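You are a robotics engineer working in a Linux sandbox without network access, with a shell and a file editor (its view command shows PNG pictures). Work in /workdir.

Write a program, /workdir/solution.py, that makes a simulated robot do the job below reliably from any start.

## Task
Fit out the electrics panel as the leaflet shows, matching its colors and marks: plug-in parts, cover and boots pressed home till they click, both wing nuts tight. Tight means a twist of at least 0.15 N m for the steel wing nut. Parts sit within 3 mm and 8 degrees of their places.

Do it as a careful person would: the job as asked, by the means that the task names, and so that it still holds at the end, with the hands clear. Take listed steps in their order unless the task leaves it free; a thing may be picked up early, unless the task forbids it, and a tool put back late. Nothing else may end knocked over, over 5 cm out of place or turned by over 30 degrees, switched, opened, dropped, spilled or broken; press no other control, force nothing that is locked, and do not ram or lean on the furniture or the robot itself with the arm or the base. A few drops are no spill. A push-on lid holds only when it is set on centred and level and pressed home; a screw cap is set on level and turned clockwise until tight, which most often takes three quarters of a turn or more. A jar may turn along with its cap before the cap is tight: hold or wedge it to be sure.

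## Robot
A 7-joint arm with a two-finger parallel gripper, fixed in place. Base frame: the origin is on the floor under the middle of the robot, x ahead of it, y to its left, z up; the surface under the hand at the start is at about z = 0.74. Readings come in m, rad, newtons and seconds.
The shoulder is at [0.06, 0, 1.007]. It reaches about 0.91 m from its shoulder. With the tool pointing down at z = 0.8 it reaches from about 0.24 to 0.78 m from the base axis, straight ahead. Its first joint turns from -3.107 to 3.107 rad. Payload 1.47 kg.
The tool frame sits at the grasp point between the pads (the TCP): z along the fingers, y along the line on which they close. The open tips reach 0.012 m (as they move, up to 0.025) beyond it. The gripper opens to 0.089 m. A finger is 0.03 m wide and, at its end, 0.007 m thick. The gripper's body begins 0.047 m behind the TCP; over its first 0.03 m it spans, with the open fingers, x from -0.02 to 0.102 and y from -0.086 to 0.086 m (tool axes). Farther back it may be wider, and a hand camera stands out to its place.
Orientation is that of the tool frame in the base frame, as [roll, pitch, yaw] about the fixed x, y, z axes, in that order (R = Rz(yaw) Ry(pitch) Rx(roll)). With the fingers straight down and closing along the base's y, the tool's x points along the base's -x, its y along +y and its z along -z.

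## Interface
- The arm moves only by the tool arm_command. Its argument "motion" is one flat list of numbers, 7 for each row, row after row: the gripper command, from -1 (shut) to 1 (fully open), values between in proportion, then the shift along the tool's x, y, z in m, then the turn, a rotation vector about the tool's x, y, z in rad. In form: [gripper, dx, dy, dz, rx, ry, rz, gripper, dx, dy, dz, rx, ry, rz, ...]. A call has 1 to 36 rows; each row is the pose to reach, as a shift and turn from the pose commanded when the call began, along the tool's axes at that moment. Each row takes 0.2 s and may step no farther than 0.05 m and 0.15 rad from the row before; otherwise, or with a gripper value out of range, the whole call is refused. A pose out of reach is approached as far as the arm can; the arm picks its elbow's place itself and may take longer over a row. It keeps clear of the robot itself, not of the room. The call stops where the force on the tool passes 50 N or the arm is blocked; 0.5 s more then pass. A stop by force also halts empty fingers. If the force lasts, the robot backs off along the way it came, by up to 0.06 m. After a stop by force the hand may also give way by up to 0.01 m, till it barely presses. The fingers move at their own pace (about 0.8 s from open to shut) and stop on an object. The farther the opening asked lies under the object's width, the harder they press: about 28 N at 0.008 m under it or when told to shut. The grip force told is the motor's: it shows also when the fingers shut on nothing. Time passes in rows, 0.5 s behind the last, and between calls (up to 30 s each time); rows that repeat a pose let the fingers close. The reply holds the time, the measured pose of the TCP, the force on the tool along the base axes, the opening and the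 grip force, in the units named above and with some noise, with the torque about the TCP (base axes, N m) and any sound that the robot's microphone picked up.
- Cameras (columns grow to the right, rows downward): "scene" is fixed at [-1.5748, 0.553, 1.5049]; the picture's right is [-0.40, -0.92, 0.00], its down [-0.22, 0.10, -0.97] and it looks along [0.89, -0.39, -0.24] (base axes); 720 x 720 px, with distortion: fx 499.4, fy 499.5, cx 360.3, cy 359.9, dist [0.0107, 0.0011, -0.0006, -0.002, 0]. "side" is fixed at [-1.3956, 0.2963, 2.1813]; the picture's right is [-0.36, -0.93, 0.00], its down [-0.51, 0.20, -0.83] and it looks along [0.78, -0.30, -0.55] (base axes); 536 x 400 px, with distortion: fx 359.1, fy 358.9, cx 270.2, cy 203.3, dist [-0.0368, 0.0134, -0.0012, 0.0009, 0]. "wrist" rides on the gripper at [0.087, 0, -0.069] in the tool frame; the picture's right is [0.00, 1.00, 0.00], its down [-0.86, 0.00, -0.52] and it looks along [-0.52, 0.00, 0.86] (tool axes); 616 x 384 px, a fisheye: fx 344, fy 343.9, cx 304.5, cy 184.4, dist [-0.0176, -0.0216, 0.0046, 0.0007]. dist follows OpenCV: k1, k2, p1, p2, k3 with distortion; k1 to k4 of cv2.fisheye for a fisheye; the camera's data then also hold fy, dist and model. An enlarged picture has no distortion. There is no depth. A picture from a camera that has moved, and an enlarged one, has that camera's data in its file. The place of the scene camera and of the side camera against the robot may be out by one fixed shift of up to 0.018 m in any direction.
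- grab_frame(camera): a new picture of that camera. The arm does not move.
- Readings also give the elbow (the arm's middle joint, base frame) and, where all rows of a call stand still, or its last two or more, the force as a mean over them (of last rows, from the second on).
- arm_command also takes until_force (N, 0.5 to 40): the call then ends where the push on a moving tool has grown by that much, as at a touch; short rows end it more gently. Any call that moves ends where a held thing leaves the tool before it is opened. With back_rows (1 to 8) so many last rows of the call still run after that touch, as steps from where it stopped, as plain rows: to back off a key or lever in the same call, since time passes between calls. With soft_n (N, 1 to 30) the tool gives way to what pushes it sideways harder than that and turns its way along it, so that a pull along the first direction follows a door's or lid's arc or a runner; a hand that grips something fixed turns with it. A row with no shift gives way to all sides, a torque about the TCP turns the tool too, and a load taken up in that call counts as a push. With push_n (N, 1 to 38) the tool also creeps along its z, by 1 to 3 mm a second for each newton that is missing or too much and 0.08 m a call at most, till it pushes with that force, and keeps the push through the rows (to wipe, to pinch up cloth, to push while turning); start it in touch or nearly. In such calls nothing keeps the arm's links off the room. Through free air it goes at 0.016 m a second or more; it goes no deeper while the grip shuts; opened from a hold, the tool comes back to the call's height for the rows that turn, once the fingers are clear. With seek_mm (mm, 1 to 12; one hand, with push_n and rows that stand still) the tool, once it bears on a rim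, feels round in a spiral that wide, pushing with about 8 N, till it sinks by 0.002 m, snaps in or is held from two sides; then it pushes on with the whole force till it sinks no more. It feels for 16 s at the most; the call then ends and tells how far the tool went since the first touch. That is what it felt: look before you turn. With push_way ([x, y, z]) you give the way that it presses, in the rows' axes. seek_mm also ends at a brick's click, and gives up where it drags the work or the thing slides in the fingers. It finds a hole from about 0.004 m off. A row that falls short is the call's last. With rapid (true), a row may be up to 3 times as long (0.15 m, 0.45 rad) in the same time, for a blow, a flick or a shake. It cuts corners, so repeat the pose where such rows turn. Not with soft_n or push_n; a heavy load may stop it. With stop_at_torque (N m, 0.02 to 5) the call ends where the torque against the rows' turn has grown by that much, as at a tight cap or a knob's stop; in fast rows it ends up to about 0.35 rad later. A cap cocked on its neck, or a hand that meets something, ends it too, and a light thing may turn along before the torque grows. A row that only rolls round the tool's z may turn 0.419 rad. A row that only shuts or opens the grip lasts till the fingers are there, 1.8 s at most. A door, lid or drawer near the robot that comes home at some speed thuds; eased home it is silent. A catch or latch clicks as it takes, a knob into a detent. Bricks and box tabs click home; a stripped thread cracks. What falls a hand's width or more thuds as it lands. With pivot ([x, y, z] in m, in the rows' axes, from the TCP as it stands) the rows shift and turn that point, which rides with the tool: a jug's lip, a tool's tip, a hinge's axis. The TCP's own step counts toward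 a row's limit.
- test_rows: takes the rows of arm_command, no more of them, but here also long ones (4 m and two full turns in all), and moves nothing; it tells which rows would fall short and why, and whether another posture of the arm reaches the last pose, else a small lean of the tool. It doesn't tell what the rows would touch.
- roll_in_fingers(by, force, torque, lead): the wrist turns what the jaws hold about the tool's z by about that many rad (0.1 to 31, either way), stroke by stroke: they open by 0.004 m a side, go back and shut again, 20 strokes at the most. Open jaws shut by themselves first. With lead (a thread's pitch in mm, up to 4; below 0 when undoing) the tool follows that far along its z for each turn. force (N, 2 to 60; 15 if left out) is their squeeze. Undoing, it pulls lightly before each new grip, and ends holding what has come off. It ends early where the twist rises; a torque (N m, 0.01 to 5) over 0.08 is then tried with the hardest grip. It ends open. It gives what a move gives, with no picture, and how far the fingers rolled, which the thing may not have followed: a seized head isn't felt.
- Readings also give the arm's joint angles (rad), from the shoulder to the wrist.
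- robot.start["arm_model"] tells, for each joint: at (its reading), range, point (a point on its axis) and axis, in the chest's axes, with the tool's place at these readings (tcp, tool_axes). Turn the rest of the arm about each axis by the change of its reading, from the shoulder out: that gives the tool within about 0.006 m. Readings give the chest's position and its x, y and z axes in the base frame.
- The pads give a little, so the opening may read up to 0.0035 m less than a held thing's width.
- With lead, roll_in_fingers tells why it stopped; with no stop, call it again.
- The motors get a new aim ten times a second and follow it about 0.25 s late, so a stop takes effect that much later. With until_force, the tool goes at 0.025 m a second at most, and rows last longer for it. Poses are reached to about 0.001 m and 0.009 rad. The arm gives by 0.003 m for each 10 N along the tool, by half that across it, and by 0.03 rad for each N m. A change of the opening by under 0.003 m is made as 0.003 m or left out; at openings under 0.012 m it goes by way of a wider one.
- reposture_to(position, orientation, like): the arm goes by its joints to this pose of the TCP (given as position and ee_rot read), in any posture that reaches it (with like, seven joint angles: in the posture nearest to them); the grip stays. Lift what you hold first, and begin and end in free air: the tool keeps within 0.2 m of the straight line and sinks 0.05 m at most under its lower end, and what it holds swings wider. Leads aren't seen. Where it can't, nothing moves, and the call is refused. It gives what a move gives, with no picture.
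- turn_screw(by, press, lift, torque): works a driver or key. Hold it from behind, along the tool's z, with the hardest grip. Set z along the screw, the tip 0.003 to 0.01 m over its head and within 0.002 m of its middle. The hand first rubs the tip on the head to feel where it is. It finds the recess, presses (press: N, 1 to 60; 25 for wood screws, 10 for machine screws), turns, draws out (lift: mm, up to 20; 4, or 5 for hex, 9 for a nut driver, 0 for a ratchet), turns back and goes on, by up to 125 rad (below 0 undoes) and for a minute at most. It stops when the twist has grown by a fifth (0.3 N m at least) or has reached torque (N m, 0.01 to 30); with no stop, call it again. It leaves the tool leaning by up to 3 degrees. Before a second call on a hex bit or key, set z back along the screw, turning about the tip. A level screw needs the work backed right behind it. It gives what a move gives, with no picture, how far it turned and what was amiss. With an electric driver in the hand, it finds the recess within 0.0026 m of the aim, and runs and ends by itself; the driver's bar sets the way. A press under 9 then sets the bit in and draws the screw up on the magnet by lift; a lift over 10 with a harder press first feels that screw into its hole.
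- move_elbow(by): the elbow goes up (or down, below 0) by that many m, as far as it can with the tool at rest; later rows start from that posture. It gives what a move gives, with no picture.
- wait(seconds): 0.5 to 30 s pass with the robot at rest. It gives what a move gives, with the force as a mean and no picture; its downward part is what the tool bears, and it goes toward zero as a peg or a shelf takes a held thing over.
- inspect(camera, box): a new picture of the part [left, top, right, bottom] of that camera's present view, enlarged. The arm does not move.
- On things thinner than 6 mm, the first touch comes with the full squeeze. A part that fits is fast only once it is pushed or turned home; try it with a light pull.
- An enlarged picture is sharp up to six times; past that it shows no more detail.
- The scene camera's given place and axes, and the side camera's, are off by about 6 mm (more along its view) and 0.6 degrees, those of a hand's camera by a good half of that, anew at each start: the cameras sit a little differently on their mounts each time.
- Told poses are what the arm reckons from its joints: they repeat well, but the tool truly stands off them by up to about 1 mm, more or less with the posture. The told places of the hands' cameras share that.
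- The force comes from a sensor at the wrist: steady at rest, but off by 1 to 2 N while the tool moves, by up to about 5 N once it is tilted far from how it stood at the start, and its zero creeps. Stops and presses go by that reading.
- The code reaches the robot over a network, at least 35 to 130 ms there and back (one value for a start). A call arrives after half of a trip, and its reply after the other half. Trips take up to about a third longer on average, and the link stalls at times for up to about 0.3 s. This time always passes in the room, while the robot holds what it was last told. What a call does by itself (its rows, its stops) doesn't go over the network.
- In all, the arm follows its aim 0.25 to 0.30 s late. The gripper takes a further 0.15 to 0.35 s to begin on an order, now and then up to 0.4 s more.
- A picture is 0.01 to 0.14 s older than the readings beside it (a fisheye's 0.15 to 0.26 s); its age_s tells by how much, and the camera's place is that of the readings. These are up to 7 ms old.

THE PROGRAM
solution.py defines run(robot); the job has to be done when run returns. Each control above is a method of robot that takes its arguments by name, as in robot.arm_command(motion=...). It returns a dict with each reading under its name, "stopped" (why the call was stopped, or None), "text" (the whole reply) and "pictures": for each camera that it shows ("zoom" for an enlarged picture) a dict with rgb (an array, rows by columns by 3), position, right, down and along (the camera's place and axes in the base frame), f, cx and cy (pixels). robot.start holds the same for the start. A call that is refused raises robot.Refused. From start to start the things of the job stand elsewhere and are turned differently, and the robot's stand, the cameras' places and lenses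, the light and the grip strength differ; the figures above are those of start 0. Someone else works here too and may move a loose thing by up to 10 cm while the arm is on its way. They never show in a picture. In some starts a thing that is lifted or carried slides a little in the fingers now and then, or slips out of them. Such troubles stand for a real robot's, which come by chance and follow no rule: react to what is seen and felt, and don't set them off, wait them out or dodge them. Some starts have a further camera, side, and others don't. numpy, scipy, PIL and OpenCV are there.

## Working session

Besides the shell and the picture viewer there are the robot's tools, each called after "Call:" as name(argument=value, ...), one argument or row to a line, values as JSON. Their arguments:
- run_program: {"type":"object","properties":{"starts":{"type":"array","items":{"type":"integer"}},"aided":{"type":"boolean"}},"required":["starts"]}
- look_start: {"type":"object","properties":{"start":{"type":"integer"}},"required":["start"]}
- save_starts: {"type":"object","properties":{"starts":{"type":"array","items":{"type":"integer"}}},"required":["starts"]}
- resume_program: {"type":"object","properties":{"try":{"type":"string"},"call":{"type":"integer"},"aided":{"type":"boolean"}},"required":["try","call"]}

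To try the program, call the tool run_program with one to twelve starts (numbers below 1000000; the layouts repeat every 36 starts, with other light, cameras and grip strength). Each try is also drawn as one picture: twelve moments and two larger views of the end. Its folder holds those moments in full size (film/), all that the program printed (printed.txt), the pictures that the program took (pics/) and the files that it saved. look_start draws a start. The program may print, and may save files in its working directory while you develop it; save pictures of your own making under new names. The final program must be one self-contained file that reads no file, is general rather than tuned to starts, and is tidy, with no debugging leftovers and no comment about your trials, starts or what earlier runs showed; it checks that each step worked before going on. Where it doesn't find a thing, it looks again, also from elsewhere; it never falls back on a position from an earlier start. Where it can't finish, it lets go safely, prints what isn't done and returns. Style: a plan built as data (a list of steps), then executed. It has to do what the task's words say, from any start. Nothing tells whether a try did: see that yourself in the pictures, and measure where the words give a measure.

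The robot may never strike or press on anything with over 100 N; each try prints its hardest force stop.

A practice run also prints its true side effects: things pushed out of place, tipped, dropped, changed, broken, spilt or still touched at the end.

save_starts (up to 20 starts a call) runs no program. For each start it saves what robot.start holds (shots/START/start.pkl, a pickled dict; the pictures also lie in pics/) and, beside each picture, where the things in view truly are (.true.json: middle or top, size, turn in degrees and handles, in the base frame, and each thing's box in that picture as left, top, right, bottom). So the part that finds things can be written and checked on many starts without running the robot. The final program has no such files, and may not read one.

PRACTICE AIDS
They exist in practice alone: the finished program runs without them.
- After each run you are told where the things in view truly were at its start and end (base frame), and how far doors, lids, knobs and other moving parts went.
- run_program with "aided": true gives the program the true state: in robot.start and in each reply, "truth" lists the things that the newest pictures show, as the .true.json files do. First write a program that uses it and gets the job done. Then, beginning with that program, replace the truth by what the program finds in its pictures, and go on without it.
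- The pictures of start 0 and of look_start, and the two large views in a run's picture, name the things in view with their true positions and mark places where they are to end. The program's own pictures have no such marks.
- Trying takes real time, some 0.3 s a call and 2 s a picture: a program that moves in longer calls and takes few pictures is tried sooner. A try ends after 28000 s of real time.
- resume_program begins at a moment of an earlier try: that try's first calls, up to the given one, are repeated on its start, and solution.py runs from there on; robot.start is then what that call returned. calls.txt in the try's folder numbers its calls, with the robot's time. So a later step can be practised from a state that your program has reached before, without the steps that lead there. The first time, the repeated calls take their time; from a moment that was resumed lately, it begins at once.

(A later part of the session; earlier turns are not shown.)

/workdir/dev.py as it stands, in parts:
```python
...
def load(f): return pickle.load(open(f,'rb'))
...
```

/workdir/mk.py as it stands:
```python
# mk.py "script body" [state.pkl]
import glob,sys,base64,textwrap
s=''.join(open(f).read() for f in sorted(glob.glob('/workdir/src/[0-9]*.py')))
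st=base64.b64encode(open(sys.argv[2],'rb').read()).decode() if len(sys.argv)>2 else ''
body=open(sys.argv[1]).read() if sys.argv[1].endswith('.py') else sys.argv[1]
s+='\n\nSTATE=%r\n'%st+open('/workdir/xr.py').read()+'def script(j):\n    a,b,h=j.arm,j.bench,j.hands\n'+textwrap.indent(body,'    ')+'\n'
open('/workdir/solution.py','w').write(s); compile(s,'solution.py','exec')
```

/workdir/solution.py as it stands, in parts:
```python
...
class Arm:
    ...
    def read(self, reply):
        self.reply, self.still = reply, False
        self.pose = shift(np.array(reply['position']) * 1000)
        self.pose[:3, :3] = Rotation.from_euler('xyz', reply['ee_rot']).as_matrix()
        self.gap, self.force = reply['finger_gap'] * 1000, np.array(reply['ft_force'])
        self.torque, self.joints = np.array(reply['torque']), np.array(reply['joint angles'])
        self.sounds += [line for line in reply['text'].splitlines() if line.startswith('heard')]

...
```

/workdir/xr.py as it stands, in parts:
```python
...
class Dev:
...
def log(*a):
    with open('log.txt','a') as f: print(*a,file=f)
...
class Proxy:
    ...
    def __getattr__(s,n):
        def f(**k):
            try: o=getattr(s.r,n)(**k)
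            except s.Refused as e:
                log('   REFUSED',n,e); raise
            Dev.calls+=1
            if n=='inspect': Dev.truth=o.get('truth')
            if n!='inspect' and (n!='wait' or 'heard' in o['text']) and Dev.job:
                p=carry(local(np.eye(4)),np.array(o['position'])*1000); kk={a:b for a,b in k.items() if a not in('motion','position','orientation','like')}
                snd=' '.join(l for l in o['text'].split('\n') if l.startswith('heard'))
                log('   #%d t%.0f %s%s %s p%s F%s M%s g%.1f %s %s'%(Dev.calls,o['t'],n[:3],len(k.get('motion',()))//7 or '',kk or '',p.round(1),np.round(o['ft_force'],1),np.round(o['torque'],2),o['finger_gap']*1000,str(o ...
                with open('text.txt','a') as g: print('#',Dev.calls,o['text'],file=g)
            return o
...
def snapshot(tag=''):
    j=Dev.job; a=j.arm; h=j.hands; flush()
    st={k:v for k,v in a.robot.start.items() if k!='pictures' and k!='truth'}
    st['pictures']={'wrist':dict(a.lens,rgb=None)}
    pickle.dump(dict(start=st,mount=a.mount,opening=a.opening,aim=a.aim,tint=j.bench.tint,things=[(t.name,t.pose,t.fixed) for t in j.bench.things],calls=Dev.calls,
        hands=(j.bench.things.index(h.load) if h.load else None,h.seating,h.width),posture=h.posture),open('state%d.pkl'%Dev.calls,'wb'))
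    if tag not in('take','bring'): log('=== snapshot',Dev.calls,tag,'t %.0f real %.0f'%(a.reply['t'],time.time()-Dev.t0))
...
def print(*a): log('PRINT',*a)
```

Call:
run_program(
  starts=[0,2,3,5,7,9],
  aided=true,
)

```text
start 0: the program crashed; ended at 3 s after 1 calls; force stops 0; side effects: none; picture: runs/042_start0/film.png
truly, at the start (base frame, m): battery pad middle [0.141, 0.75, 0.758], turned -34.0 degrees; small battery middle [0.165, 0.507, 0.786], turned -5.0 degrees; hold-down bar middle [0.196, 0.713, 0.758], turned -34.0 degrees; steel wing nut middle [0.325, 0.694, 0.746], turned 76.0 degrees; red terminal boot middle [0.326, 0.284, 0.747], turned 114.0 degrees; steel wing nut middle [0.264, 0.299, 0.746], turned -164.0 degrees; black terminal boot middle [0.375, 0.193, 0.747], turned 61.0 degrees; red fuse middle [0.285, 0.222, 0.743], turned 30.0 degrees; blue fuse middle [0.238, 0.36, 0.743], turned 170.0 degrees; relay middle [0.657, 0.274, 0.754], turned -154.0 degrees; relay middle [0.658, 0.057, 0.754], turned -161.0 degrees; relay middle [0.358, 0.24, 0.754], turned 139.0 degrees; flasher middle [0.478, 0.198, 0.755], turned -128.0 degrees; ignition unit middle [0.564, 0.162, 0.754], turned -4.0 degrees; fuse cover middle [0.541, 0.497, 0.752], turned 130.0 degrees; pad rest middle [0.161, 0.736, 0.747], turned -34.0 degrees
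truly, at the end (base frame, m): battery pad middle [0.141, 0.75, 0.758], turned -34.0 degrees; small battery middle [0.165, 0.507, 0.786], turned -5.0 degrees; hold-down bar middle [0.196, 0.713, 0.758], turned -34.0 degrees; steel wing nut middle [0.325, 0.694, 0.746], turned 76.0 degrees; red terminal boot middle [0.326, 0.284, 0.747], turned 114.0 degrees; steel wing nut middle [0.264, 0.299, 0.746], turned -164.0 degrees; black terminal boot middle [0.375, 0.193, 0.747], turned 61.0 degrees; beige fuse middle [0.783, 0.274, 0.743], turned 144.0 degrees; red fuse middle [0.285, 0.222, 0.743], turned 30.0 degrees; blue fuse middle [0.238, 0.36, 0.743], turned 170.0 degrees; yellow fuse middle [0.74, 0.308, 0.743], turned 117.0 degrees; white fuse middle [0.728, 0.172, 0.743], turned -92.0 degrees; green fuse middle [0.659, 0.191, 0.743], turned 131.0 degrees; relay middle [0.657, 0.274, 0.754], turned -154.0 degrees; relay middle [0.658, 0.057, 0.754], turned -161.0 degrees; relay middle [0.358, 0.24, 0.754], turned 139.0 degrees
                                  orientation=Rotation.from_matrix(T[:3, :3]).as_euler('xyz').tolist()))
                                      ^^^^^^^^^^^^^^^^^^^^^^^^^^^^^^^^^^^^^^^^^^^^^^^^^^^^^^^^^^^^^^^^^^^^^
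  File "solution.py", line 1845, in f
    log('   #%d t%.0f %s%s %s p%s F%s M%s g%.1f %s %s'%(Dev.calls,o['t'],n[:3],len(k.get('motion',()))//7 or '',kk or '',p.round(1),np.round(o['ft_force'],1),np.round(o['torque'],2),o['finger_gap']*1000,str(o['stopped'] or '').replace('the force on the tool changed by as much as was asked','FORCE').split('; the commanded')[0][:140],snd))
    ~~~^^^^^^^^^^^^^^^^^^^^^^^^^^^^^^^^^^^^^^^^^^^^^^^^^^^^^^^^^^^^^^^^^^^^^^^^^^^^^^^^^^^^^^^^^^^^^^^^^^^^^^^^^^^^^^^^^^^^^^^^^^^^^^^^^^^^^^^^^^^^^^^^^^^^^^^^^^^^^^^^^^^^^^^^^^^^^^^^^^^^^^^^^^^^^^^^^^^^^^^^^^^^^^^^^^^^^^^^^^^^^^^^^^^^^^^^^^^^^^^^^^^^^^^^^^^^^^^^^^^^^^^^^^^^^^^^^^^^^^^^^^^^^^^^^^^^^^^^^^^^^^^^^^^^^^^^^^^^^^^^^^^^^^^^^^^^
  File "solution.py", line 1827, in log
    with open('log.txt','a') as f: print(*a,file=f)
                                   ~~~~~^^^^^^^^^^^
TypeError: print() got an unexpected keyword argument 'file'

During handling of the above exception, another exception occurred:

Traceback (most recent call last):
  File "solution.py", line 1927, in run
    except Exception: log(traceback.format_exc())
                      ~~~^^^^^^^^^^^^^^^^^^^^^^^^
  File "solution.py", line 1827, in log
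    with open('log.txt','a') as f: print(*a,file=f)
                                   ~~~~~^^^^^^^^^^^
TypeError: print() got an unexpected keyword argument 'file'

During handling of the above exception, another exception occurred:

Traceback (most recent call last):
  File "solution.py", line 1928, in run
    finally: snapshot('end')
             ~~~~~~~~^^^^^^^
  File "solution.py", line 1911, in snapshot
    if tag not in('take','bring'): log('=== snapshot',Dev.calls,tag,'t %.0f real %.0f'%(a.reply['t'],time.time()-Dev.t0))
                                   ~~~^^^^^^^^^^^^^^^^^^^^^^^^^^^^^^^^^^^^^^^^^^^^^^^^^^^^^^^^^^^^^^^^^^^^^^^^^^^^^^^^^^^
  File "solution.py", line 1827, in log
    with open('log.txt','a') as f: print(*a,file=f)
                                   ~~~~~^^^^^^^^^^^
TypeError: print() got an unexpected keyword argument 'file'

start 2: the program crashed; ended at 4 s after 1 calls; force stops 0; side effects: none; picture: runs/042_start2/film.png
truly, at the start (base frame, m): battery pad middle [0.269, 0.646, 0.758], turned -29.0 degrees; small battery middle [0.171, 0.482, 0.786], turned 123.0 degrees; hold-down bar middle [0.327, 0.614, 0.758], turned -29.0 degrees; steel wing nut middle [0.1, 0.709, 0.746], turned 18.0 degrees; red terminal boot middle [0.116, 0.635, 0.747], turned -126.0 degrees; steel wing nut middle [0.278, 0.253, 0.746], turned -170.0 degrees; black terminal boot middle [0.489, 0.419, 0.747], turned -64.0 degrees; beige fuse middle [0.543, 0.386, 0.743], turned 111.0 degrees; red fuse middle [0.506, 0.155, 0.743], turned -105.0 degrees; blue fuse middle [0.809, 0.059, 0.743], turned 118.0 degrees; yellow fuse middle [0.326, 0.273, 0.749], turned -95.0 degrees; white fuse middle [0.671, 0.164, 0.743], turned -161.0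 degrees; green fuse middle [0.612, -0.075, 0.743], turned -96.0 degrees; relay middle [0.704, 0.124, 0.754], turned -101.0 degrees; relay middle [0.688, -0.029, 0.754], turned -163.0 degrees; relay middle [0.549, 0.06, 0.754], turned -96.0 degrees
truly, at the end (base frame, m): battery pad middle [0.269, 0.646, 0.758], turned -29.0 degrees; small battery middle [0.171, 0.482, 0.786], turned 123.0 degrees; hold-down bar middle [0.327, 0.614, 0.758], turned -29.0 degrees; steel wing nut middle [0.1, 0.709, 0.746], turned 18.0 degrees; red terminal boot middle [0.116, 0.635, 0.747], turned -126.0 degrees; steel wing nut middle [0.278, 0.253, 0.746], turned -170.0 degrees; black terminal boot middle [0.489, 0.419, 0.747], turned -64.0 degrees; beige fuse middle [0.543, 0.386, 0.743], turned 111.0 degrees; red fuse middle [0.506, 0.155, 0.743], turned -105.0 degrees; blue fuse middle [0.809, 0.059, 0.743], turned 118.0 degrees; yellow fuse middle [0.326, 0.273, 0.749], turned -95.0 degrees; white fuse middle [0.671, 0.164, 0.743], turned -161.0 degrees; green fuse middle [0.612, -0.075, 0.743], turned -96.0 degrees; relay middle [0.704, 0.124, 0.754], turned -101.0 degrees; relay middle [0.688, -0.029, 0.754], turned -163.0 degrees; relay middle [0.549, 0.06, 0.754], turned -96.0 degrees
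                                  orientation=Rotation.from_matrix(T[:3, :3]).as_euler('xyz').tolist()))
                                      ^^^^^^^^^^^^^^^^^^^^^^^^^^^^^^^^^^^^^^^^^^^^^^^^^^^^^^^^^^^^^^^^^^^^^
  File "solution.py", line 1845, in f
    log('   #%d t%.0f %s%s %s p%s F%s M%s g%.1f %s %s'%(Dev.calls,o['t'],n[:3],len(k.get('motion',()))//7 or '',kk or '',p.round(1),np.round(o['ft_force'],1),np.round(o['torque'],2),o['finger_gap']*1000,str(o['stopped'] or '').replace('the force on the tool changed by as much as was asked','FORCE').split('; the commanded')[0][:140],snd))
    ~~~^^^^^^^^^^^^^^^^^^^^^^^^^^^^^^^^^^^^^^^^^^^^^^^^^^^^^^^^^^^^^^^^^^^^^^^^^^^^^^^^^^^^^^^^^^^^^^^^^^^^^^^^^^^^^^^^^^^^^^^^^^^^^^^^^^^^^^^^^^^^^^^^^^^^^^^^^^^^^^^^^^^^^^^^^^^^^^^^^^^^^^^^^^^^^^^^^^^^^^^^^^^^^^^^^^^^^^^^^^^^^^^^^^^^^^^^^^^^^^^^^^^^^^^^^^^^^^^^^^^^^^^^^^^^^^^^^^^^^^^^^^^^^^^^^^^^^^^^^^^^^^^^^^^^^^^^^^^^^^^^^^^^^^^^^^^^
  File "solution.py", line 1827, in log
    with open('log.txt','a') as f: print(*a,file=f)
                                   ~~~~~^^^^^^^^^^^
TypeError: print() got an unexpected keyword argument 'file'

During handling of the above exception, another exception occurred:

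Traceback (most recent call last):
  File "solution.py", line 1927, in run
    except Exception: log(traceback.format_exc())
                      ~~~^^^^^^^^^^^^^^^^^^^^^^^^
  File "solution.py", line 1827, in log
    with open('log.txt','a') as f: print(*a,file=f)
                                   ~~~~~^^^^^^^^^^^
TypeError: print() got an unexpected keyword argument 'file'

During handling of the above exception, another exception occurred:

Traceback (most recent call last):
  File "solution.py", line 1928, in run
    finally: snapshot('end')
             ~~~~~~~~^^^^^^^
  File "solution.py", line 1911, in snapshot
    if tag not in('take','bring'): log('=== snapshot',Dev.calls,tag,'t %.0f real %.0f'%(a.reply['t'],time.time()-Dev.t0))
                                   ~~~^^^^^^^^^^^^^^^^^^^^^^^^^^^^^^^^^^^^^^^^^^^^^^^^^^^^^^^^^^^^^^^^^^^^^^^^^^^^^^^^^^^
  File "solution.py", line 1827, in log
    with open('log.txt','a') as f: print(*a,file=f)
                                   ~~~~~^^^^^^^^^^^
TypeError: print() got an unexpected keyword argument 'file'

start 3: the program crashed; ended at 3 s after 1 calls; force stops 0; side effects: none; picture: runs/042_start3/film.png
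truly, at the start (base frame, m): battery pad middle [0.193, 0.697, 0.758], turned -53.0 degrees; small battery middle [0.334, 0.554, 0.786], turned 34.0 degrees; hold-down bar middle [0.232, 0.645, 0.758], turned -53.0 degrees; steel wing nut middle [0.076, 0.597, 0.746], turned -177.0 degrees; red terminal boot middle [0.289, 0.383, 0.747], turned -160.0 degrees; steel wing nut middle [0.506, 0.677, 0.746], turned -79.0 degrees; black terminal boot middle [0.509, 0.577, 0.747], turned -39.0 degrees; beige fuse middle [0.399, 0.287, 0.743], turned 55.0 degrees; red fuse middle [0.61, 0.193, 0.743], turned -130.0 degrees; blue fuse middle [0.655, 0.418, 0.743], turned 104.0 degrees; white fuse middle [0.459, 0.15, 0.743], turned -19.0 degrees; green fuse middle [0.662, -0.04, 0.743], turned 97.0 degrees; relay middle [0.654, 0.096, 0.754], turned -97.0 degrees; relay middle [0.354, 0.256, 0.754], turned -56.0 degrees; relay middle [0.752, 0.146, 0.754], turned -158.0 degrees; flasher middle [0.792, -0.004, 0.755], turned -43.0 degrees
truly, at the end (base frame, m): battery pad middle [0.193, 0.697, 0.758], turned -53.0 degrees; small battery middle [0.334, 0.554, 0.786], turned 34.0 degrees; hold-down bar middle [0.232, 0.645, 0.758], turned -53.0 degrees; steel wing nut middle [0.076, 0.597, 0.746], turned -177.0 degrees; red terminal boot middle [0.289, 0.383, 0.747], turned -160.0 degrees; steel wing nut middle [0.506, 0.677, 0.746], turned -79.0 degrees; black terminal boot middle [0.509, 0.577, 0.747], turned -39.0 degrees; beige fuse middle [0.399, 0.287, 0.743], turned 55.0 degrees; red fuse middle [0.61, 0.193, 0.743], turned -130.0 degrees; blue fuse middle [0.655, 0.418, 0.743], turned 104.0 degrees; yellow fuse middle [0.74, 0.037, 0.743], turned -133.0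 degrees; white fuse middle [0.459, 0.15, 0.743], turned -19.0 degrees; green fuse middle [0.662, -0.04, 0.743], turned 97.0 degrees; relay middle [0.654, 0.096, 0.754], turned -97.0 degrees; relay middle [0.354, 0.256, 0.754], turned -56.0 degrees; relay middle [0.752, 0.146, 0.754], turned -158.0 degrees
                                  orientation=Rotation.from_matrix(T[:3, :3]).as_euler('xyz').tolist()))
                                      ^^^^^^^^^^^^^^^^^^^^^^^^^^^^^^^^^^^^^^^^^^^^^^^^^^^^^^^^^^^^^^^^^^^^^
  File "solution.py", line 1845, in f
    log('   #%d t%.0f %s%s %s p%s F%s M%s g%.1f %s %s'%(Dev.calls,o['t'],n[:3],len(k.get('motion',()))//7 or '',kk or '',p.round(1),np.round(o['ft_force'],1),np.round(o['torque'],2),o['finger_gap']*1000,str(o['stopped'] or '').replace('the force on the tool changed by as much as was asked','FORCE').split('; the commanded')[0][:140],snd))
    ~~~^^^^^^^^^^^^^^^^^^^^^^^^^^^^^^^^^^^^^^^^^^^^^^^^^^^^^^^^^^^^^^^^^^^^^^^^^^^^^^^^^^^^^^^^^^^^^^^^^^^^^^^^^^^^^^^^^^^^^^^^^^^^^^^^^^^^^^^^^^^^^^^^^^^^^^^^^^^^^^^^^^^^^^^^^^^^^^^^^^^^^^^^^^^^^^^^^^^^^^^^^^^^^^^^^^^^^^^^^^^^^^^^^^^^^^^^^^^^^^^^^^^^^^^^^^^^^^^^^^^^^^^^^^^^^^^^^^^^^^^^^^^^^^^^^^^^^^^^^^^^^^^^^^^^^^^^^^^^^^^^^^^^^^^^^^^^
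  File "solution.py", line 1827, in log
    with open('log.txt','a') as f: print(*a,file=f)
                                   ~~~~~^^^^^^^^^^^
TypeError: print() got an unexpected keyword argument 'file'

During handling of the above exception, another exception occurred:

Traceback (most recent call last):
  File "solution.py", line 1927, in run
    except Exception: log(traceback.format_exc())
                      ~~~^^^^^^^^^^^^^^^^^^^^^^^^
  File "solution.py", line 1827, in log
    with open('log.txt','a') as f: print(*a,file=f)
                                   ~~~~~^^^^^^^^^^^
TypeError: print() got an unexpected keyword argument 'file'

During handling of the above exception, another exception occurred:

Traceback (most recent call last):
  File "solution.py", line 1928, in run
    finally: snapshot('end')
             ~~~~~~~~^^^^^^^
  File "solution.py", line 1911, in snapshot
    if tag not in('take','bring'): log('=== snapshot',Dev.calls,tag,'t %.0f real %.0f'%(a.reply['t'],time.time()-Dev.t0))
                                   ~~~^^^^^^^^^^^^^^^^^^^^^^^^^^^^^^^^^^^^^^^^^^^^^^^^^^^^^^^^^^^^^^^^^^^^^^^^^^^^^^^^^^^
  File "solution.py", line 1827, in log
    with open('log.txt','a') as f: print(*a,file=f)
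                                   ~~~~~^^^^^^^^^^^
TypeError: print() got an unexpected keyword argument 'file'

start 5: the program crashed; ended at 4 s after 1 calls; force stops 0; side effects: none; picture: runs/042_start5/film.png
truly, at the start (base frame, m): battery pad middle [0.211, 0.454, 0.758], turned -43.0 degrees; small battery middle [0.402, 0.558, 0.786], turned 20.0 degrees; hold-down bar middle [0.26, 0.409, 0.758], turned -43.0 degrees; steel wing nut middle [0.206, 0.639, 0.746], turned 110.0 degrees; red terminal boot middle [0.089, 0.546, 0.747], turned -149.0 degrees; steel wing nut middle [0.2, 0.538, 0.746], turned -116.0 degrees; black terminal boot middle [0.118, 0.521, 0.747], turned 0.0 degrees; beige fuse middle [0.464, 0.359, 0.749], turned -157.0 degrees; red fuse middle [0.651, 0.235, 0.749], turned -47.0 degrees; yellow fuse middle [0.438, 0.162, 0.743], turned -125.0 degrees; white fuse middle [0.468, 0.11, 0.743], turned 105.0 degrees; green fuse middle [0.749, 0.039, 0.743], turned 165.0 degrees; relay middle [0.627, 0.333, 0.755], turned 51.0 degrees; relay middle [0.343, 0.213, 0.754], turned 42.0 degrees; relay middle [0.84, 0.101, 0.754], turned 47.0 degrees; flasher middle [0.791, 0.262, 0.755], turned -102.0 degrees
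truly, at the end (base frame, m): battery pad middle [0.211, 0.454, 0.758], turned -43.0 degrees; small battery middle [0.402, 0.558, 0.786], turned 20.0 degrees; hold-down bar middle [0.26, 0.409, 0.758], turned -43.0 degrees; steel wing nut middle [0.206, 0.639, 0.746], turned 110.0 degrees; red terminal boot middle [0.089, 0.546, 0.747], turned -149.0 degrees; steel wing nut middle [0.2, 0.538, 0.746], turned -116.0 degrees; black terminal boot middle [0.118, 0.521, 0.747], turned 0.0 degrees; beige fuse middle [0.464, 0.359, 0.749], turned -157.0 degrees; red fuse middle [0.651, 0.235, 0.749], turned -47.0 degrees; blue fuse middle [0.724, -0.069, 0.743], turned 128.0 degrees; yellow fuse middle [0.438, 0.162, 0.743], turned -125.0 degrees; white fuse middle [0.468, 0.11, 0.743], turned 105.0 degrees; green fuse middle [0.749, 0.039, 0.743], turned 165.0 degrees; relay middle [0.627, 0.333, 0.755], turned 51.0 degrees; relay middle [0.343, 0.213, 0.754], turned 42.0 degrees; relay middle [0.84, 0.101, 0.754], turned 47.0 degrees
                                  orientation=Rotation.from_matrix(T[:3, :3]).as_euler('xyz').tolist()))
                                      ^^^^^^^^^^^^^^^^^^^^^^^^^^^^^^^^^^^^^^^^^^^^^^^^^^^^^^^^^^^^^^^^^^^^^
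  File "solution.py", line 1845, in f
    log('   #%d t%.0f %s%s %s p%s F%s M%s g%.1f %s %s'%(Dev.calls,o['t'],n[:3],len(k.get('motion',()))//7 or '',kk or '',p.round(1),np.round(o['ft_force'],1),np.round(o['torque'],2),o['finger_gap']*1000,str(o['stopped'] or '').replace('the force on the tool changed by as much as was asked','FORCE').split('; the commanded')[0][:140],snd))
    ~~~^^^^^^^^^^^^^^^^^^^^^^^^^^^^^^^^^^^^^^^^^^^^^^^^^^^^^^^^^^^^^^^^^^^^^^^^^^^^^^^^^^^^^^^^^^^^^^^^^^^^^^^^^^^^^^^^^^^^^^^^^^^^^^^^^^^^^^^^^^^^^^^^^^^^^^^^^^^^^^^^^^^^^^^^^^^^^^^^^^^^^^^^^^^^^^^^^^^^^^^^^^^^^^^^^^^^^^^^^^^^^^^^^^^^^^^^^^^^^^^^^^^^^^^^^^^^^^^^^^^^^^^^^^^^^^^^^^^^^^^^^^^^^^^^^^^^^^^^^^^^^^^^^^^^^^^^^^^^^^^^^^^^^^^^^^^^
  File "solution.py", line 1827, in log
    with open('log.txt','a') as f: print(*a,file=f)
                                   ~~~~~^^^^^^^^^^^
TypeError: print() got an unexpected keyword argument 'file'

During handling of the above exception, another exception occurred:

Traceback (most recent call last):
  File "solution.py", line 1927, in run
    except Exception: log(traceback.format_exc())
                      ~~~^^^^^^^^^^^^^^^^^^^^^^^^
  File "solution.py", line 1827, in log
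    with open('log.txt','a') as f: print(*a,file=f)
                                   ~~~~~^^^^^^^^^^^
TypeError: print() got an unexpected keyword argument 'file'

During handling of the above exception, another exception occurred:

Traceback (most recent call last):
  File "solution.py", line 1928, in run
    finally: snapshot('end')
             ~~~~~~~~^^^^^^^
  File "solution.py", line 1911, in snapshot
    if tag not in('take','bring'): log('=== snapshot',Dev.calls,tag,'t %.0f real %.0f'%(a.reply['t'],time.time()-Dev.t0))
                                   ~~~^^^^^^^^^^^^^^^^^^^^^^^^^^^^^^^^^^^^^^^^^^^^^^^^^^^^^^^^^^^^^^^^^^^^^^^^^^^^^^^^^^^
  File "solution.py", line 1827, in log
    with open('log.txt','a') as f: print(*a,file=f)
                                   ~~~~~^^^^^^^^^^^
TypeError: print() got an unexpected keyword argument 'file'

start 7: the program crashed; ended at 4 s after 1 calls; force stops 0; side effects: none; picture: runs/042_start7/film.png
truly, at the start (base frame, m): battery pad middle [0.144, 0.683, 0.758], turned -20.0 degrees; small battery middle [0.26, 0.524, 0.786], turned 151.0 degrees; hold-down bar middle [0.206, 0.661, 0.758], turned -20.0 degrees; steel wing nut middle [-0.041, 0.557, 0.746], turned 101.0 degrees; red terminal boot middle [0.037, 0.521, 0.747], turned -90.0 degrees; steel wing nut middle [0.136, 0.45, 0.746], turned 141.0 degrees; black terminal boot middle [0.177, 0.418, 0.747], turned -21.0 degrees; beige fuse middle [0.653, 0.108, 0.743], turned -14.0 degrees; red fuse middle [0.324, 0.146, 0.743], turned -167.0 degrees; blue fuse middle [0.523, 0.095, 0.743], turned -112.0 degrees; yellow fuse middle [0.248, 0.272, 0.743], turned -15.0 degrees; white fuse middle [0.688, 0.229, 0.743], turned 120.0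 degrees; green fuse middle [0.527, 0.247, 0.743], turned 70.0 degrees; relay middle [0.631, -0.067, 0.754], turned -55.0 degrees; relay middle [0.563, 0.342, 0.754], turned 125.0 degrees; relay middle [0.635, 0.314, 0.754], turned 40.0 degrees
truly, at the end (base frame, m): battery pad middle [0.144, 0.683, 0.758], turned -20.0 degrees; small battery middle [0.26, 0.524, 0.786], turned 151.0 degrees; hold-down bar middle [0.206, 0.661, 0.758], turned -20.0 degrees; steel wing nut middle [-0.041, 0.557, 0.746], turned 101.0 degrees; red terminal boot middle [0.037, 0.521, 0.747], turned -90.0 degrees; steel wing nut middle [0.136, 0.45, 0.746], turned 141.0 degrees; black terminal boot middle [0.177, 0.418, 0.747], turned -21.0 degrees; beige fuse middle [0.653, 0.108, 0.743], turned -14.0 degrees; red fuse middle [0.324, 0.146, 0.743], turned -167.0 degrees; blue fuse middle [0.523, 0.095, 0.743], turned -112.0 degrees; yellow fuse middle [0.248, 0.272, 0.743], turned -15.0 degrees; white fuse middle [0.688, 0.229, 0.743], turned 120.0 degrees; green fuse middle [0.527, 0.247, 0.743], turned 70.0 degrees; relay middle [0.631, -0.067, 0.754], turned -55.0 degrees; relay middle [0.563, 0.342, 0.754], turned 125.0 degrees; relay middle [0.635, 0.314, 0.754], turned 40.0 degrees
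                                  orientation=Rotation.from_matrix(T[:3, :3]).as_euler('xyz').tolist()))
                                      ^^^^^^^^^^^^^^^^^^^^^^^^^^^^^^^^^^^^^^^^^^^^^^^^^^^^^^^^^^^^^^^^^^^^^
  File "solution.py", line 1845, in f
    log('   #%d t%.0f %s%s %s p%s F%s M%s g%.1f %s %s'%(Dev.calls,o['t'],n[:3],len(k.get('motion',()))//7 or '',kk or '',p.round(1),np.round(o['ft_force'],1),np.round(o['torque'],2),o['finger_gap']*1000,str(o['stopped'] or '').replace('the force on the tool changed by as much as was asked','FORCE').split('; the commanded')[0][:140],snd))
    ~~~^^^^^^^^^^^^^^^^^^^^^^^^^^^^^^^^^^^^^^^^^^^^^^^^^^^^^^^^^^^^^^^^^^^^^^^^^^^^^^^^^^^^^^^^^^^^^^^^^^^^^^^^^^^^^^^^^^^^^^^^^^^^^^^^^^^^^^^^^^^^^^^^^^^^^^^^^^^^^^^^^^^^^^^^^^^^^^^^^^^^^^^^^^^^^^^^^^^^^^^^^^^^^^^^^^^^^^^^^^^^^^^^^^^^^^^^^^^^^^^^^^^^^^^^^^^^^^^^^^^^^^^^^^^^^^^^^^^^^^^^^^^^^^^^^^^^^^^^^^^^^^^^^^^^^^^^^^^^^^^^^^^^^^^^^^^^
  File "solution.py", line 1827, in log
    with open('log.txt','a') as f: print(*a,file=f)
                                   ~~~~~^^^^^^^^^^^
TypeError: print() got an unexpected keyword argument 'file'

During handling of the above exception, another exception occurred:

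Traceback (most recent call last):
  File "solution.py", line 1927, in run
    except Exception: log(traceback.format_exc())
                      ~~~^^^^^^^^^^^^^^^^^^^^^^^^
  File "solution.py", line 1827, in log
    with open('log.txt','a') as f: print(*a,file=f)
                                   ~~~~~^^^^^^^^^^^
TypeError: print() got an unexpected keyword argument 'file'

During handling of the above exception, another exception occurred:

Traceback (most recent call last):
  File "solution.py", line 1928, in run
    finally: snapshot('end')
             ~~~~~~~~^^^^^^^
  File "solution.py", line 1911, in snapshot
    if tag not in('take','bring'): log('=== snapshot',Dev.calls,tag,'t %.0f real %.0f'%(a.reply['t'],time.time()-Dev.t0))
                                   ~~~^^^^^^^^^^^^^^^^^^^^^^^^^^^^^^^^^^^^^^^^^^^^^^^^^^^^^^^^^^^^^^^^^^^^^^^^^^^^^^^^^^^
  File "solution.py", line 1827, in log
    with open('log.txt','a') as f: print(*a,file=f)
                                   ~~~~~^^^^^^^^^^^
TypeError: print() got an unexpected keyword argument 'file'

start 9: the program crashed; ended at 4 s after 1 calls; force stops 0; side effects: none; picture: runs/042_start9/film.png
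truly, at the start (base frame, m): battery pad middle [0.501, 0.457, 0.758], turned -97.0 degrees; small battery middle [0.474, 0.231, 0.786], turned -75.0 degrees; hold-down bar middle [0.493, 0.391, 0.758], turned -97.0 degrees; steel wing nut middle [0.263, 0.142, 0.746], turned 33.0 degrees; red terminal boot middle [0.598, 0.167, 0.747], turned -125.0 degrees; steel wing nut middle [0.322, 0.241, 0.746], turned 179.0 degrees; black terminal boot middle [0.362, 0.425, 0.747], turned 83.0 degrees; beige fuse middle [0.503, -0.321, 0.743], turned 83.0 degrees; red fuse middle [0.549, -0.392, 0.743], turned 80.0 degrees; blue fuse middle [0.377, -0.198, 0.743], turned 110.0 degrees; yellow fuse middle [0.254, 0.032, 0.743], turned -129.0 degrees; white fuse middle [0.639, -0.31, 0.743], turned -140.0 degrees; green fuse middle [0.357, -0.329, 0.743], turned -139.0 degrees; relay middle [0.418, -0.299, 0.754], turned -115.0 degrees; relay middle [0.361, -0.444, 0.754], turned -35.0 degrees; relay middle [0.255, -0.108, 0.754], turned -165.0 degrees
truly, at the end (base frame, m): battery pad middle [0.501, 0.457, 0.758], turned -97.0 degrees; small battery middle [0.474, 0.231, 0.786], turned -75.0 degrees; hold-down bar middle [0.493, 0.391, 0.758], turned -97.0 degrees; steel wing nut middle [0.263, 0.142, 0.746], turned 33.0 degrees; red terminal boot middle [0.598, 0.167, 0.747], turned -125.0 degrees; steel wing nut middle [0.322, 0.241, 0.746], turned 179.0 degrees; black terminal boot middle [0.362, 0.425, 0.747], turned 83.0 degrees; beige fuse middle [0.503, -0.321, 0.743], turned 83.0 degrees; red fuse middle [0.549, -0.392, 0.743], turned 80.0 degrees; blue fuse middle [0.377, -0.198, 0.743], turned 110.0 degrees; yellow fuse middle [0.254, 0.032, 0.743],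 turned -129.0 degrees; white fuse middle [0.639, -0.31, 0.743], turned -140.0 degrees; green fuse middle [0.357, -0.329, 0.743], turned -139.0 degrees; relay middle [0.418, -0.299, 0.754], turned -115.0 degrees; relay middle [0.361, -0.444, 0.754], turned -35.0 degrees; relay middle [0.255, -0.108, 0.754], turned -165.0 degrees
                                  orientation=Rotation.from_matrix(T[:3, :3]).as_euler('xyz').tolist()))
                                      ^^^^^^^^^^^^^^^^^^^^^^^^^^^^^^^^^^^^^^^^^^^^^^^^^^^^^^^^^^^^^^^^^^^^^
  File "solution.py", line 1845, in f
    log('   #%d t%.0f %s%s %s p%s F%s M%s g%.1f %s %s'%(Dev.calls,o['t'],n[:3],len(k.get('motion',()))//7 or '',kk or '',p.round(1),np.round(o['ft_force'],1),np.round(o['torque'],2),o['finger_gap']*1000,str(o['stopped'] or '').replace('the force on the tool changed by as much as was asked','FORCE').split('; the commanded')[0][:140],snd))
    ~~~^^^^^^^^^^^^^^^^^^^^^^^^^^^^^^^^^^^^^^^^^^^^^^^^^^^^^^^^^^^^^^^^^^^^^^^^^^^^^^^^^^^^^^^^^^^^^^^^^^^^^^^^^^^^^^^^^^^^^^^^^^^^^^^^^^^^^^^^^^^^^^^^^^^^^^^^^^^^^^^^^^^^^^^^^^^^^^^^^^^^^^^^^^^^^^^^^^^^^^^^^^^^^^^^^^^^^^^^^^^^^^^^^^^^^^^^^^^^^^^^^^^^^^^^^^^^^^^^^^^^^^^^^^^^^^^^^^^^^^^^^^^^^^^^^^^^^^^^^^^^^^^^^^^^^^^^^^^^^^^^^^^^^^^^^^^^
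  File "solution.py", line 1827, in log
    with open('log.txt','a') as f: print(*a,file=f)
                                   ~~~~~^^^^^^^^^^^
TypeError: print() got an unexpected keyword argument 'file'

During handling of the above exception, another exception occurred:

Traceback (most recent call last):
  File "solution.py", line 1927, in run
    except Exception: log(traceback.format_exc())
                      ~~~^^^^^^^^^^^^^^^^^^^^^^^^
  File "solution.py", line 1827, in log
    with open('log.txt','a') as f: print(*a,file=f)
                                   ~~~~~^^^^^^^^^^^
TypeError: print() got an unexpected keyword argument 'file'

During handling of the above exception, another exception occurred:

Traceback (most recent call last):
  File "solution.py", line 1928, in run
    finally: snapshot('end')
             ~~~~~~~~^^^^^^^
  File "solution.py", line 1911, in snapshot
    if tag not in('take','bring'): log('=== snapshot',Dev.calls,tag,'t %.0f real %.0f'%(a.reply['t'],time.time()-Dev.t0))
                                   ~~~^^^^^^^^^^^^^^^^^^^^^^^^^^^^^^^^^^^^^^^^^^^^^^^^^^^^^^^^^^^^^^^^^^^^^^^^^^^^^^^^^^^
  File "solution.py", line 1827, in log
    with open('log.txt','a') as f: print(*a,file=f)
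                                   ~~~~~^^^^^^^^^^^
TypeError: print() got an unexpected keyword argument 'file'
```

```bash
cd /workdir && python3 - <<'EOF'
s=open('xr.py').read()
s=s.replace("    with open('log.txt','a') as f: print(*a,file=f)","    with open('log.txt','a') as f: f.write(' '.join(map(str,a))+'\\n')")
s=s.replace("with open('text.txt','a') as g: print('#',Dev.calls,o['text'],file=g)","with open('text.txt','a') as g: g.write('# %d %s\\n'%(Dev.calls,o['text']))")
s=s.replace("    finally: snapshot('end')","    try: snapshot('end')\n    except Exception: log(traceback.format_exc())")
open('xr.py','w').write(s)
EOF
grep -n "print" xr.py; python3 mk.py "whole(j)"; mkdir -p /tmp/smoke && cd /tmp/smoke && rm -f * && cat > fake.py <<'EOF'
import pickle,runpy,numpy as np
from scipy.spatial.transform import Rotation
st=pickle.load(open('/workdir/shots/0/start.pkl','rb'))
class R:
    class Refused(Exception): pass
    start=st; last=dict(st)
    def reposture_to(s,position,orientation,like): s.last=dict(s.last,position=position,ee_rot=orientation,stopped=None); s.last['joint angles']=like; return s.last
    def wait(s,seconds): return s.last
    def arm_command(s,**k): return dict(s.last,stopped=None)
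    def inspect(s,**k): raise KeyError('no pictures in the smoke test')
runpy.run_path('/workdir/solution.py')['run'](R())
EOF
python3 fake.py; tail -3 log.txt | cut -c1-200
```

```text
3:np.set_printoptions(precision=2,suppress=True,linewidth=200)
114:        except Trouble as e: log('STEP FAILED',k,PLAN[k].part,e); print('FAILED',k,PLAN[k].part)
120:def print(*a): log('PRINT',*a)
KeyError: 'no pictures in the smoke test'

=== snapshot 2 end t 0 real 0
```

Call:
run_program(
  starts=[0,2,3,5,7,9],
  aided=true,
)

```text
start 0: the program ran to its end; ended at 2732 s after 1553 calls; force stops 0; side effects: none; picture: runs/043_start0/film.png
truly, at the start (base frame, m): battery pad middle [0.141, 0.75, 0.758], turned -34.0 degrees; small battery middle [0.165, 0.507, 0.786], turned -5.0 degrees; hold-down bar middle [0.196, 0.713, 0.758], turned -34.0 degrees; steel wing nut middle [0.325, 0.694, 0.746], turned 76.0 degrees; red terminal boot middle [0.326, 0.284, 0.747], turned 114.0 degrees; steel wing nut middle [0.264, 0.299, 0.746], turned -164.0 degrees; black terminal boot middle [0.375, 0.193, 0.747], turned 61.0 degrees; red fuse middle [0.285, 0.222, 0.743], turned 30.0 degrees; blue fuse middle [0.238, 0.36, 0.743], turned 170.0 degrees; relay middle [0.657, 0.274, 0.754], turned -154.0 degrees; relay middle [0.658, 0.057, 0.754], turned -161.0 degrees; relay middle [0.358, 0.24, 0.754], turned 139.0 degrees; flasher middle [0.478, 0.198, 0.755], turned -128.0 degrees; ignition unit middle [0.564, 0.162, 0.754], turned -4.0 degrees; fuse cover middle [0.541, 0.497, 0.752], turned 130.0 degrees; pad rest middle [0.161, 0.736, 0.747], turned -34.0 degrees
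truly, at the end (base frame, m): battery pad middle [0.324, 0.482, 0.749], turned 136.0 degrees; small battery middle [0.324, 0.484, 0.798], turned -45.0 degrees; hold-down bar middle [0.196, 0.713, 0.758], turned -34.0 degrees; steel wing nut middle [0.274, 0.433, 0.851], turned -149.0 degrees; red terminal boot middle [0.364, 0.497, 0.845], turned -102.0 degrees; steel wing nut middle [0.373, 0.532, 0.851], turned -24.0 degrees; black terminal boot middle [0.31, 0.443, 0.845], turned 116.0 degrees; beige fuse middle [0.396, 0.323, 0.769], turned -45.0 degrees; red fuse middle [0.369, 0.35, 0.769], turned -45.0 degrees; blue fuse middle [0.41, 0.31, 0.769], turned -46.0 degrees; yellow fuse middle [0.74, 0.308, 0.743], turned 117.0 degrees; white fuse middle [0.423, 0.296, 0.769], turned -44.0 degrees; green fuse middle [0.356, 0.363, 0.769], turned -46.0 degrees; relay middle [0.443, 0.355, 0.773], turned -45.0 degrees; relay middle [0.411, 0.387, 0.773], turned -45.0 degrees; relay middle [0.379, 0.419, 0.774], turned -45.0 degrees

start 2: the simulator could not run this start; take another

start 3: the program did not end by itself; ended at 65 s after 52 calls; force stops 0; side effects: none; picture: runs/043_start3/film.png
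truly, at the start (base frame, m): battery pad middle [0.193, 0.697, 0.758], turned -53.0 degrees; small battery middle [0.334, 0.554, 0.786], turned 34.0 degrees; hold-down bar middle [0.232, 0.645, 0.758], turned -53.0 degrees; steel wing nut middle [0.076, 0.597, 0.746], turned -177.0 degrees; red terminal boot middle [0.289, 0.383, 0.747], turned -160.0 degrees; steel wing nut middle [0.506, 0.677, 0.746], turned -79.0 degrees; black terminal boot middle [0.509, 0.577, 0.747], turned -39.0 degrees; beige fuse middle [0.399, 0.287, 0.743], turned 55.0 degrees; red fuse middle [0.61, 0.193, 0.743], turned -130.0 degrees; blue fuse middle [0.655, 0.418, 0.743], turned 104.0 degrees; white fuse middle [0.459, 0.15, 0.743], turned -19.0 degrees; green fuse middle [0.662, -0.04, 0.743], turned 97.0 degrees; relay middle [0.654, 0.096, 0.754], turned -97.0 degrees; relay middle [0.354, 0.256, 0.754], turned -56.0 degrees; relay middle [0.752, 0.146, 0.754], turned -158.0 degrees; flasher middle [0.792, -0.004, 0.755], turned -43.0 degrees
truly, at the end (base frame, m): battery pad middle [0.193, 0.697, 0.758], turned -53.0 degrees; small battery middle [0.334, 0.554, 0.786], turned 34.0 degrees; hold-down bar middle [0.232, 0.645, 0.758], turned -53.0 degrees; steel wing nut middle [0.076, 0.597, 0.746], turned -177.0 degrees; red terminal boot middle [0.289, 0.383, 0.747], turned -160.0 degrees; steel wing nut middle [0.506, 0.677, 0.746], turned -79.0 degrees; black terminal boot middle [0.509, 0.577, 0.747], turned -39.0 degrees; beige fuse middle [0.399, 0.287, 0.743], turned 55.0 degrees; red fuse middle [0.61, 0.193, 0.743], turned -130.0 degrees; blue fuse middle [0.655, 0.418, 0.743], turned 104.0 degrees; yellow fuse middle [0.74, 0.037, 0.743], turned -133.0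 degrees; white fuse middle [0.459, 0.15, 0.743], turned -19.0 degrees; green fuse middle [0.662, -0.04, 0.743], turned 97.0 degrees; relay middle [0.654, 0.096, 0.754], turned -97.0 degrees; relay middle [0.354, 0.256, 0.754], turned -56.0 degrees; relay middle [0.752, 0.146, 0.754], turned -158.0 degrees

start 5: the simulator could not run this start; take another

start 7: the simulator could not run this start; take another

start 9: the program ran to its end; ended at 4024 s after 2531 calls; force stops 15, the hardest at 81 N; side effects: none; picture: runs/043_start9/film.png
truly, at the start (base frame, m): battery pad middle [0.501, 0.457, 0.758], turned -97.0 degrees; small battery middle [0.474, 0.231, 0.786], turned -75.0 degrees; hold-down bar middle [0.493, 0.391, 0.758], turned -97.0 degrees; steel wing nut middle [0.263, 0.142, 0.746], turned 33.0 degrees; red terminal boot middle [0.598, 0.167, 0.747], turned -125.0 degrees; steel wing nut middle [0.322, 0.241, 0.746], turned 179.0 degrees; black terminal boot middle [0.362, 0.425, 0.747], turned 83.0 degrees; beige fuse middle [0.503, -0.321, 0.743], turned 83.0 degrees; red fuse middle [0.549, -0.392, 0.743], turned 80.0 degrees; blue fuse middle [0.377, -0.198, 0.743], turned 110.0 degrees; yellow fuse middle [0.254, 0.032, 0.743], turned -129.0 degrees; white fuse middle [0.639, -0.31, 0.743], turned -140.0 degrees; green fuse middle [0.357, -0.329, 0.743], turned -139.0 degrees; relay middle [0.418, -0.299, 0.754], turned -115.0 degrees; relay middle [0.361, -0.444, 0.754], turned -35.0 degrees; relay middle [0.255, -0.108, 0.754], turned -165.0 degrees
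truly, at the end (base frame, m): battery pad middle [0.421, 0.111, 0.749], turned 89.0 degrees; small battery middle [0.42, 0.112, 0.798], turned -91.0 degrees; hold-down bar middle [0.493, 0.391, 0.758], turned -98.0 degrees; steel wing nut middle [0.263, 0.142, 0.746], turned 33.0 degrees; red terminal boot middle [0.457, 0.092, 0.845], turned -63.0 degrees; steel wing nut middle [0.322, 0.241, 0.746], turned 179.0 degrees; black terminal boot middle [0.381, 0.094, 0.845], turned 75.0 degrees; blue fuse middle [0.268, -0.356, 0.743], turned -89.0 degrees; yellow fuse middle [0.254, 0.032, 0.743], turned -129.0 degrees; white fuse middle [0.344, -0.218, 0.743], turned 53.0 degrees; green fuse middle [0.278, -0.285, 0.757], turned 14.0 degrees; relay middle [0.418, -0.299, 0.754], turned -115.0 degrees; relay middle [0.361, -0.444, 0.754], turned -35.0 degrees; relay middle [0.307, 0.407, 0.754], turned -174.0 degrees; flasher middle [0.398, 0.38, 0.755], turned 141.0 degrees; ignition unit middle [0.57, -0.322, 0.753], turned 162.0 degrees
```

```bash
cd /workdir; cat > sum.sh <<'EOF'
#!/bin/bash
# sum.sh RUN : troubles and ends of each start
for d in /workdir/runs/$1_*; do echo "## $(basename $d) $(grep 'snapshot.* end' $d/log.txt | cut -c13-)"; awk '/^=== snapshot/{for(i=1;i<=NF;i++) if($i=="step") st=$(i+1)+1; n=$3} /^PRINT trying|STEP FAILED|Error|passed its limit|thud|crack/{sub(/PRINT trying again: /,""); if($0~/^   #/){print "  s" st+0, $1, ($0~/limit/?"FORCE STOP":"") , substr($0,index($0,"heard")>0?index($0,"heard"):length($0))} else print "  s" st+0 " (from " n "): " substr($0,1,120)}' $d/log.txt; done
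EOF
chmod +x sum.sh; ./sum.sh 043
```

```text
## 043_start0  1547 end t 2732 real 3447
  s5 (from 295): the green fuse is nowhere to be seen
  s7 (from 549): there is no way to grip the yellow fuse
  s7 (from 549): the camera cannot get there
  s7 (from 549): the camera cannot get there
  s7 (from 549): the camera cannot get there
  s7 (from 549): STEP FAILED 7 yellow fuse it went wrong 4 times
  s8 (from 565): the camera cannot get there
  s8 (from 565): there is no way to grip the beige fuse
  s11 (from 841): the cover does not go in
  s12 (from 931): there is no free way
  s14 (from 1012): there is no way to grip the bar
  s14 (from 1012): there is no way to grip the bar
  s14 (from 1012): there is no way to grip the bar
  s14 (from 1012): there is no way to grip the bar
  s14 (from 1012): STEP FAILED 14 bar it went wrong 4 times
  s16 (from 1138): the wing nut does not go in
  s16 (from 1138): the wing nut does not take its thread
## 043_start2 
## 043_start3 
## 043_start5 
## 043_start7 
## 043_start9  2431 end t 4024 real 4591
  s0 (from 54): the ignition unit is not in the fingers
  s0 (from 54): the ignition unit is not in the fingers
  s0 (from 54): the ignition unit is nowhere to be seen
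  s0 (from 54): the ignition unit is nowhere to be seen
  s0 (from 54): STEP FAILED 0 ignition unit it went wrong 4 times
  s1 (from 271): the relay does not go in
  s1 (from 271): the relay does not go in
  s1 (from 271): the relay does not go in
  s1 (from 271): the relay does not go in
  s1 (from 271): STEP FAILED 1 relay it went wrong 4 times
  s2 (from 508): the relay does not go in
  s2 (from 508): the relay does not go in
  s2 (from 508): the relay does not go in
  s2 (from 508): the relay does not go in
  s2 (from 508): STEP FAILED 2 relay it went wrong 4 times
  s3 (from 732): the relay is not where it was
  s3 (from 732): the relay is not where it was
  s3 (from 732): the relay does not go in
  s3 (from 732): the relay is not in the fingers
  s3 (from 732): STEP FAILED 3 relay it went wrong 4 times
  s4 (from 830): the flasher does not go in
  s4 (from 830): the flasher is not where it was
  s4 (from 830): something is in the way of the fingers at the flasher
  s4 (from 830): something is in the way of the fingers at the flasher
  s4 (from 830): STEP FAILED 4 flasher it went wrong 4 times
  s5 (from 925): the rack is not where it was
  s5 (from 925): the rack is not where it was
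  s5 (from 925): there is no way to grip the green fuse
  s5 (from 925): there is no way to grip the green fuse
  s5 (from 925): STEP FAILED 5 green fuse it went wrong 4 times
  s6 (from 1121): the red fuse is not where it was
  s6 (from 1121): the rack is not where it was
  s6 (from 1121): the red fuse is not where it was
  s6 (from 1121): the red fuse is not where it was
  s6 (from 1121): STEP FAILED 6 red fuse it went wrong 4 times
  s7 (from 1237): there is no way to grip the yellow fuse
  s7 (from 1237): there is no way to grip the yellow fuse
  s7 (from 1237): there is no way to grip the yellow fuse
  s7 (from 1237): there is no way to grip the yellow fuse
  s7 (from 1237): STEP FAILED 7 yellow fuse it went wrong 4 times
  s8 (from 1289): something is in the way of the fingers at the beige fuse
  s8 (from 1289): the beige fuse is not where it was
  s8 (from 1289): the beige fuse is not where it was
  s8 (from 1289): something is in the way of the fingers at the beige fuse
  s8 (from 1289): STEP FAILED 8 beige fuse it went wrong 4 times
  s9 (from 1357): the arm fell short (the held thing left the tool; the commanded pose is now the measured one)
  s9 (from 1357): the blue fuse does not go in
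  s9 (from 1357): the blue fuse is nowhere to be seen
  s9 (from 1357): the blue fuse is nowhere to be seen
  s9 (from 1357): STEP FAILED 9 blue fuse it went wrong 4 times
  s10 (from 1767): the rack is not where it was
  s10 (from 1767): there is no way to grip the white fuse
  s10 (from 1767): there is no way to grip the white fuse
  s10 (from 1767): there is no way to grip the white fuse
  s10 (from 1767): STEP FAILED 10 white fuse it went wrong 4 times
  s13 (from 1956): the battery is not in the fingers
  s13 (from 1956): the battery is not home
  s14 (from 2092): there is no way to grip the bar
  s14 (from 2092): there is no way to grip the bar
  s14 (from 2092): there is no way to grip the bar
  s14 (from 2092): there is no way to grip the bar
  s14 (from 2092): STEP FAILED 14 bar it went wrong 4 times
  s15 (from 2118): there is no way to grip the wing nut
  s15 (from 2118): there is no way to grip the wing nut
  s15 (from 2118): there is no way to grip the wing nut
  s15 (from 2118): there is no way to grip the wing nut
  s15 (from 2118): STEP FAILED 15 wing nut it went wrong 4 times
  s16 (from 2206): there is no way to grip the wing nut
  s16 (from 2206): there is no way to grip the wing nut
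  s16 (from 2206): there is no way to grip the wing nut
  s16 (from 2206): there is no way to grip the wing nut
  s16 (from 2206): STEP FAILED 16 wing nut it went wrong 4 times
  s17 #2257 FORCE STOP  
  s17 (from 2252): the arm fell short (stopped in row 5: the force on the tool passed its limit at 63 N (the readings are from after the st
  s17 #2261 FORCE STOP  
  s17 (from 2252): the arm fell short (stopped in row 5: the force on the tool passed its limit at 75 N (the readings are from after the st
  s17 #2265 FORCE STOP  
  s17 (from 2252): the arm fell short (stopped in row 5: the force on the tool passed its limit at 74 N (the readings are from after the st
  s17 #2269 FORCE STOP  
  s17 (from 2252): the arm fell short (stopped in row 5: the force on the tool passed its limit at 73 N (the readings are from after the st
  s17 (from 2252): STEP FAILED 17 wing nut it went wrong 4 times
  s18 #2274 FORCE STOP  
  s18 (from 2270): the arm fell short (stopped in row 5: the force on the tool passed its limit at 80 N (the readings are from after the st
  s18 #2278 FORCE STOP  
  s18 (from 2270): the arm fell short (stopped in row 3: the force on the tool passed its limit at 62 N (the readings are from after the st
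  s18 #2282 FORCE STOP  
  s18 (from 2270): the arm fell short (stopped in row 3: the force on the tool passed its limit at 63 N (the readings are from after the st
  s18 #2286 FORCE STOP  
  s18 (from 2270): the arm fell short (stopped in row 3: the force on the tool passed its limit at 69 N (the readings are from after the st
  s18 (from 2270): STEP FAILED 18 wing nut it went wrong 4 times
  s19 #2291 FORCE STOP  
  s19 (from 2287): the arm fell short (stopped in row 5: the force on the tool passed its limit at 75 N (the readings are from after the st
  s19 #2295 FORCE STOP  
  s19 (from 2287): the arm fell short (stopped in row 5: the force on the tool passed its limit at 63 N (the readings are from after the st
  s19 #2299 FORCE STOP  
  s19 (from 2287): the arm fell short (stopped in row 5: the force on the tool passed its limit at 81 N (the readings are from after the st
  s19 #2303 FORCE STOP  
  s19 (from 2287): the arm fell short (stopped in row 5: the force on the tool passed its limit at 62 N (the readings are from after the st
  s19 (from 2287): STEP FAILED 19 wing nut it went wrong 4 times
  s20 #2308 FORCE STOP  
  s20 (from 2304): the arm fell short (stopped in row 5: the force on the tool passed its limit at 61 N (the readings are from after the st
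  s20 #2312 FORCE STOP  
  s20 (from 2304): the arm fell short (stopped in row 3: the force on the tool passed its limit at 60 N (the readings are from after the st
  s20 (from 2304): the arm fell short (None)
  s20 #2320 FORCE STOP  
  s20 (from 2304): the arm fell short (stopped in row 3: the force on the tool passed its limit at 50 N (the readings are from after the st
  s20 (from 2304): STEP FAILED 20 wing nut it went wrong 4 times
```

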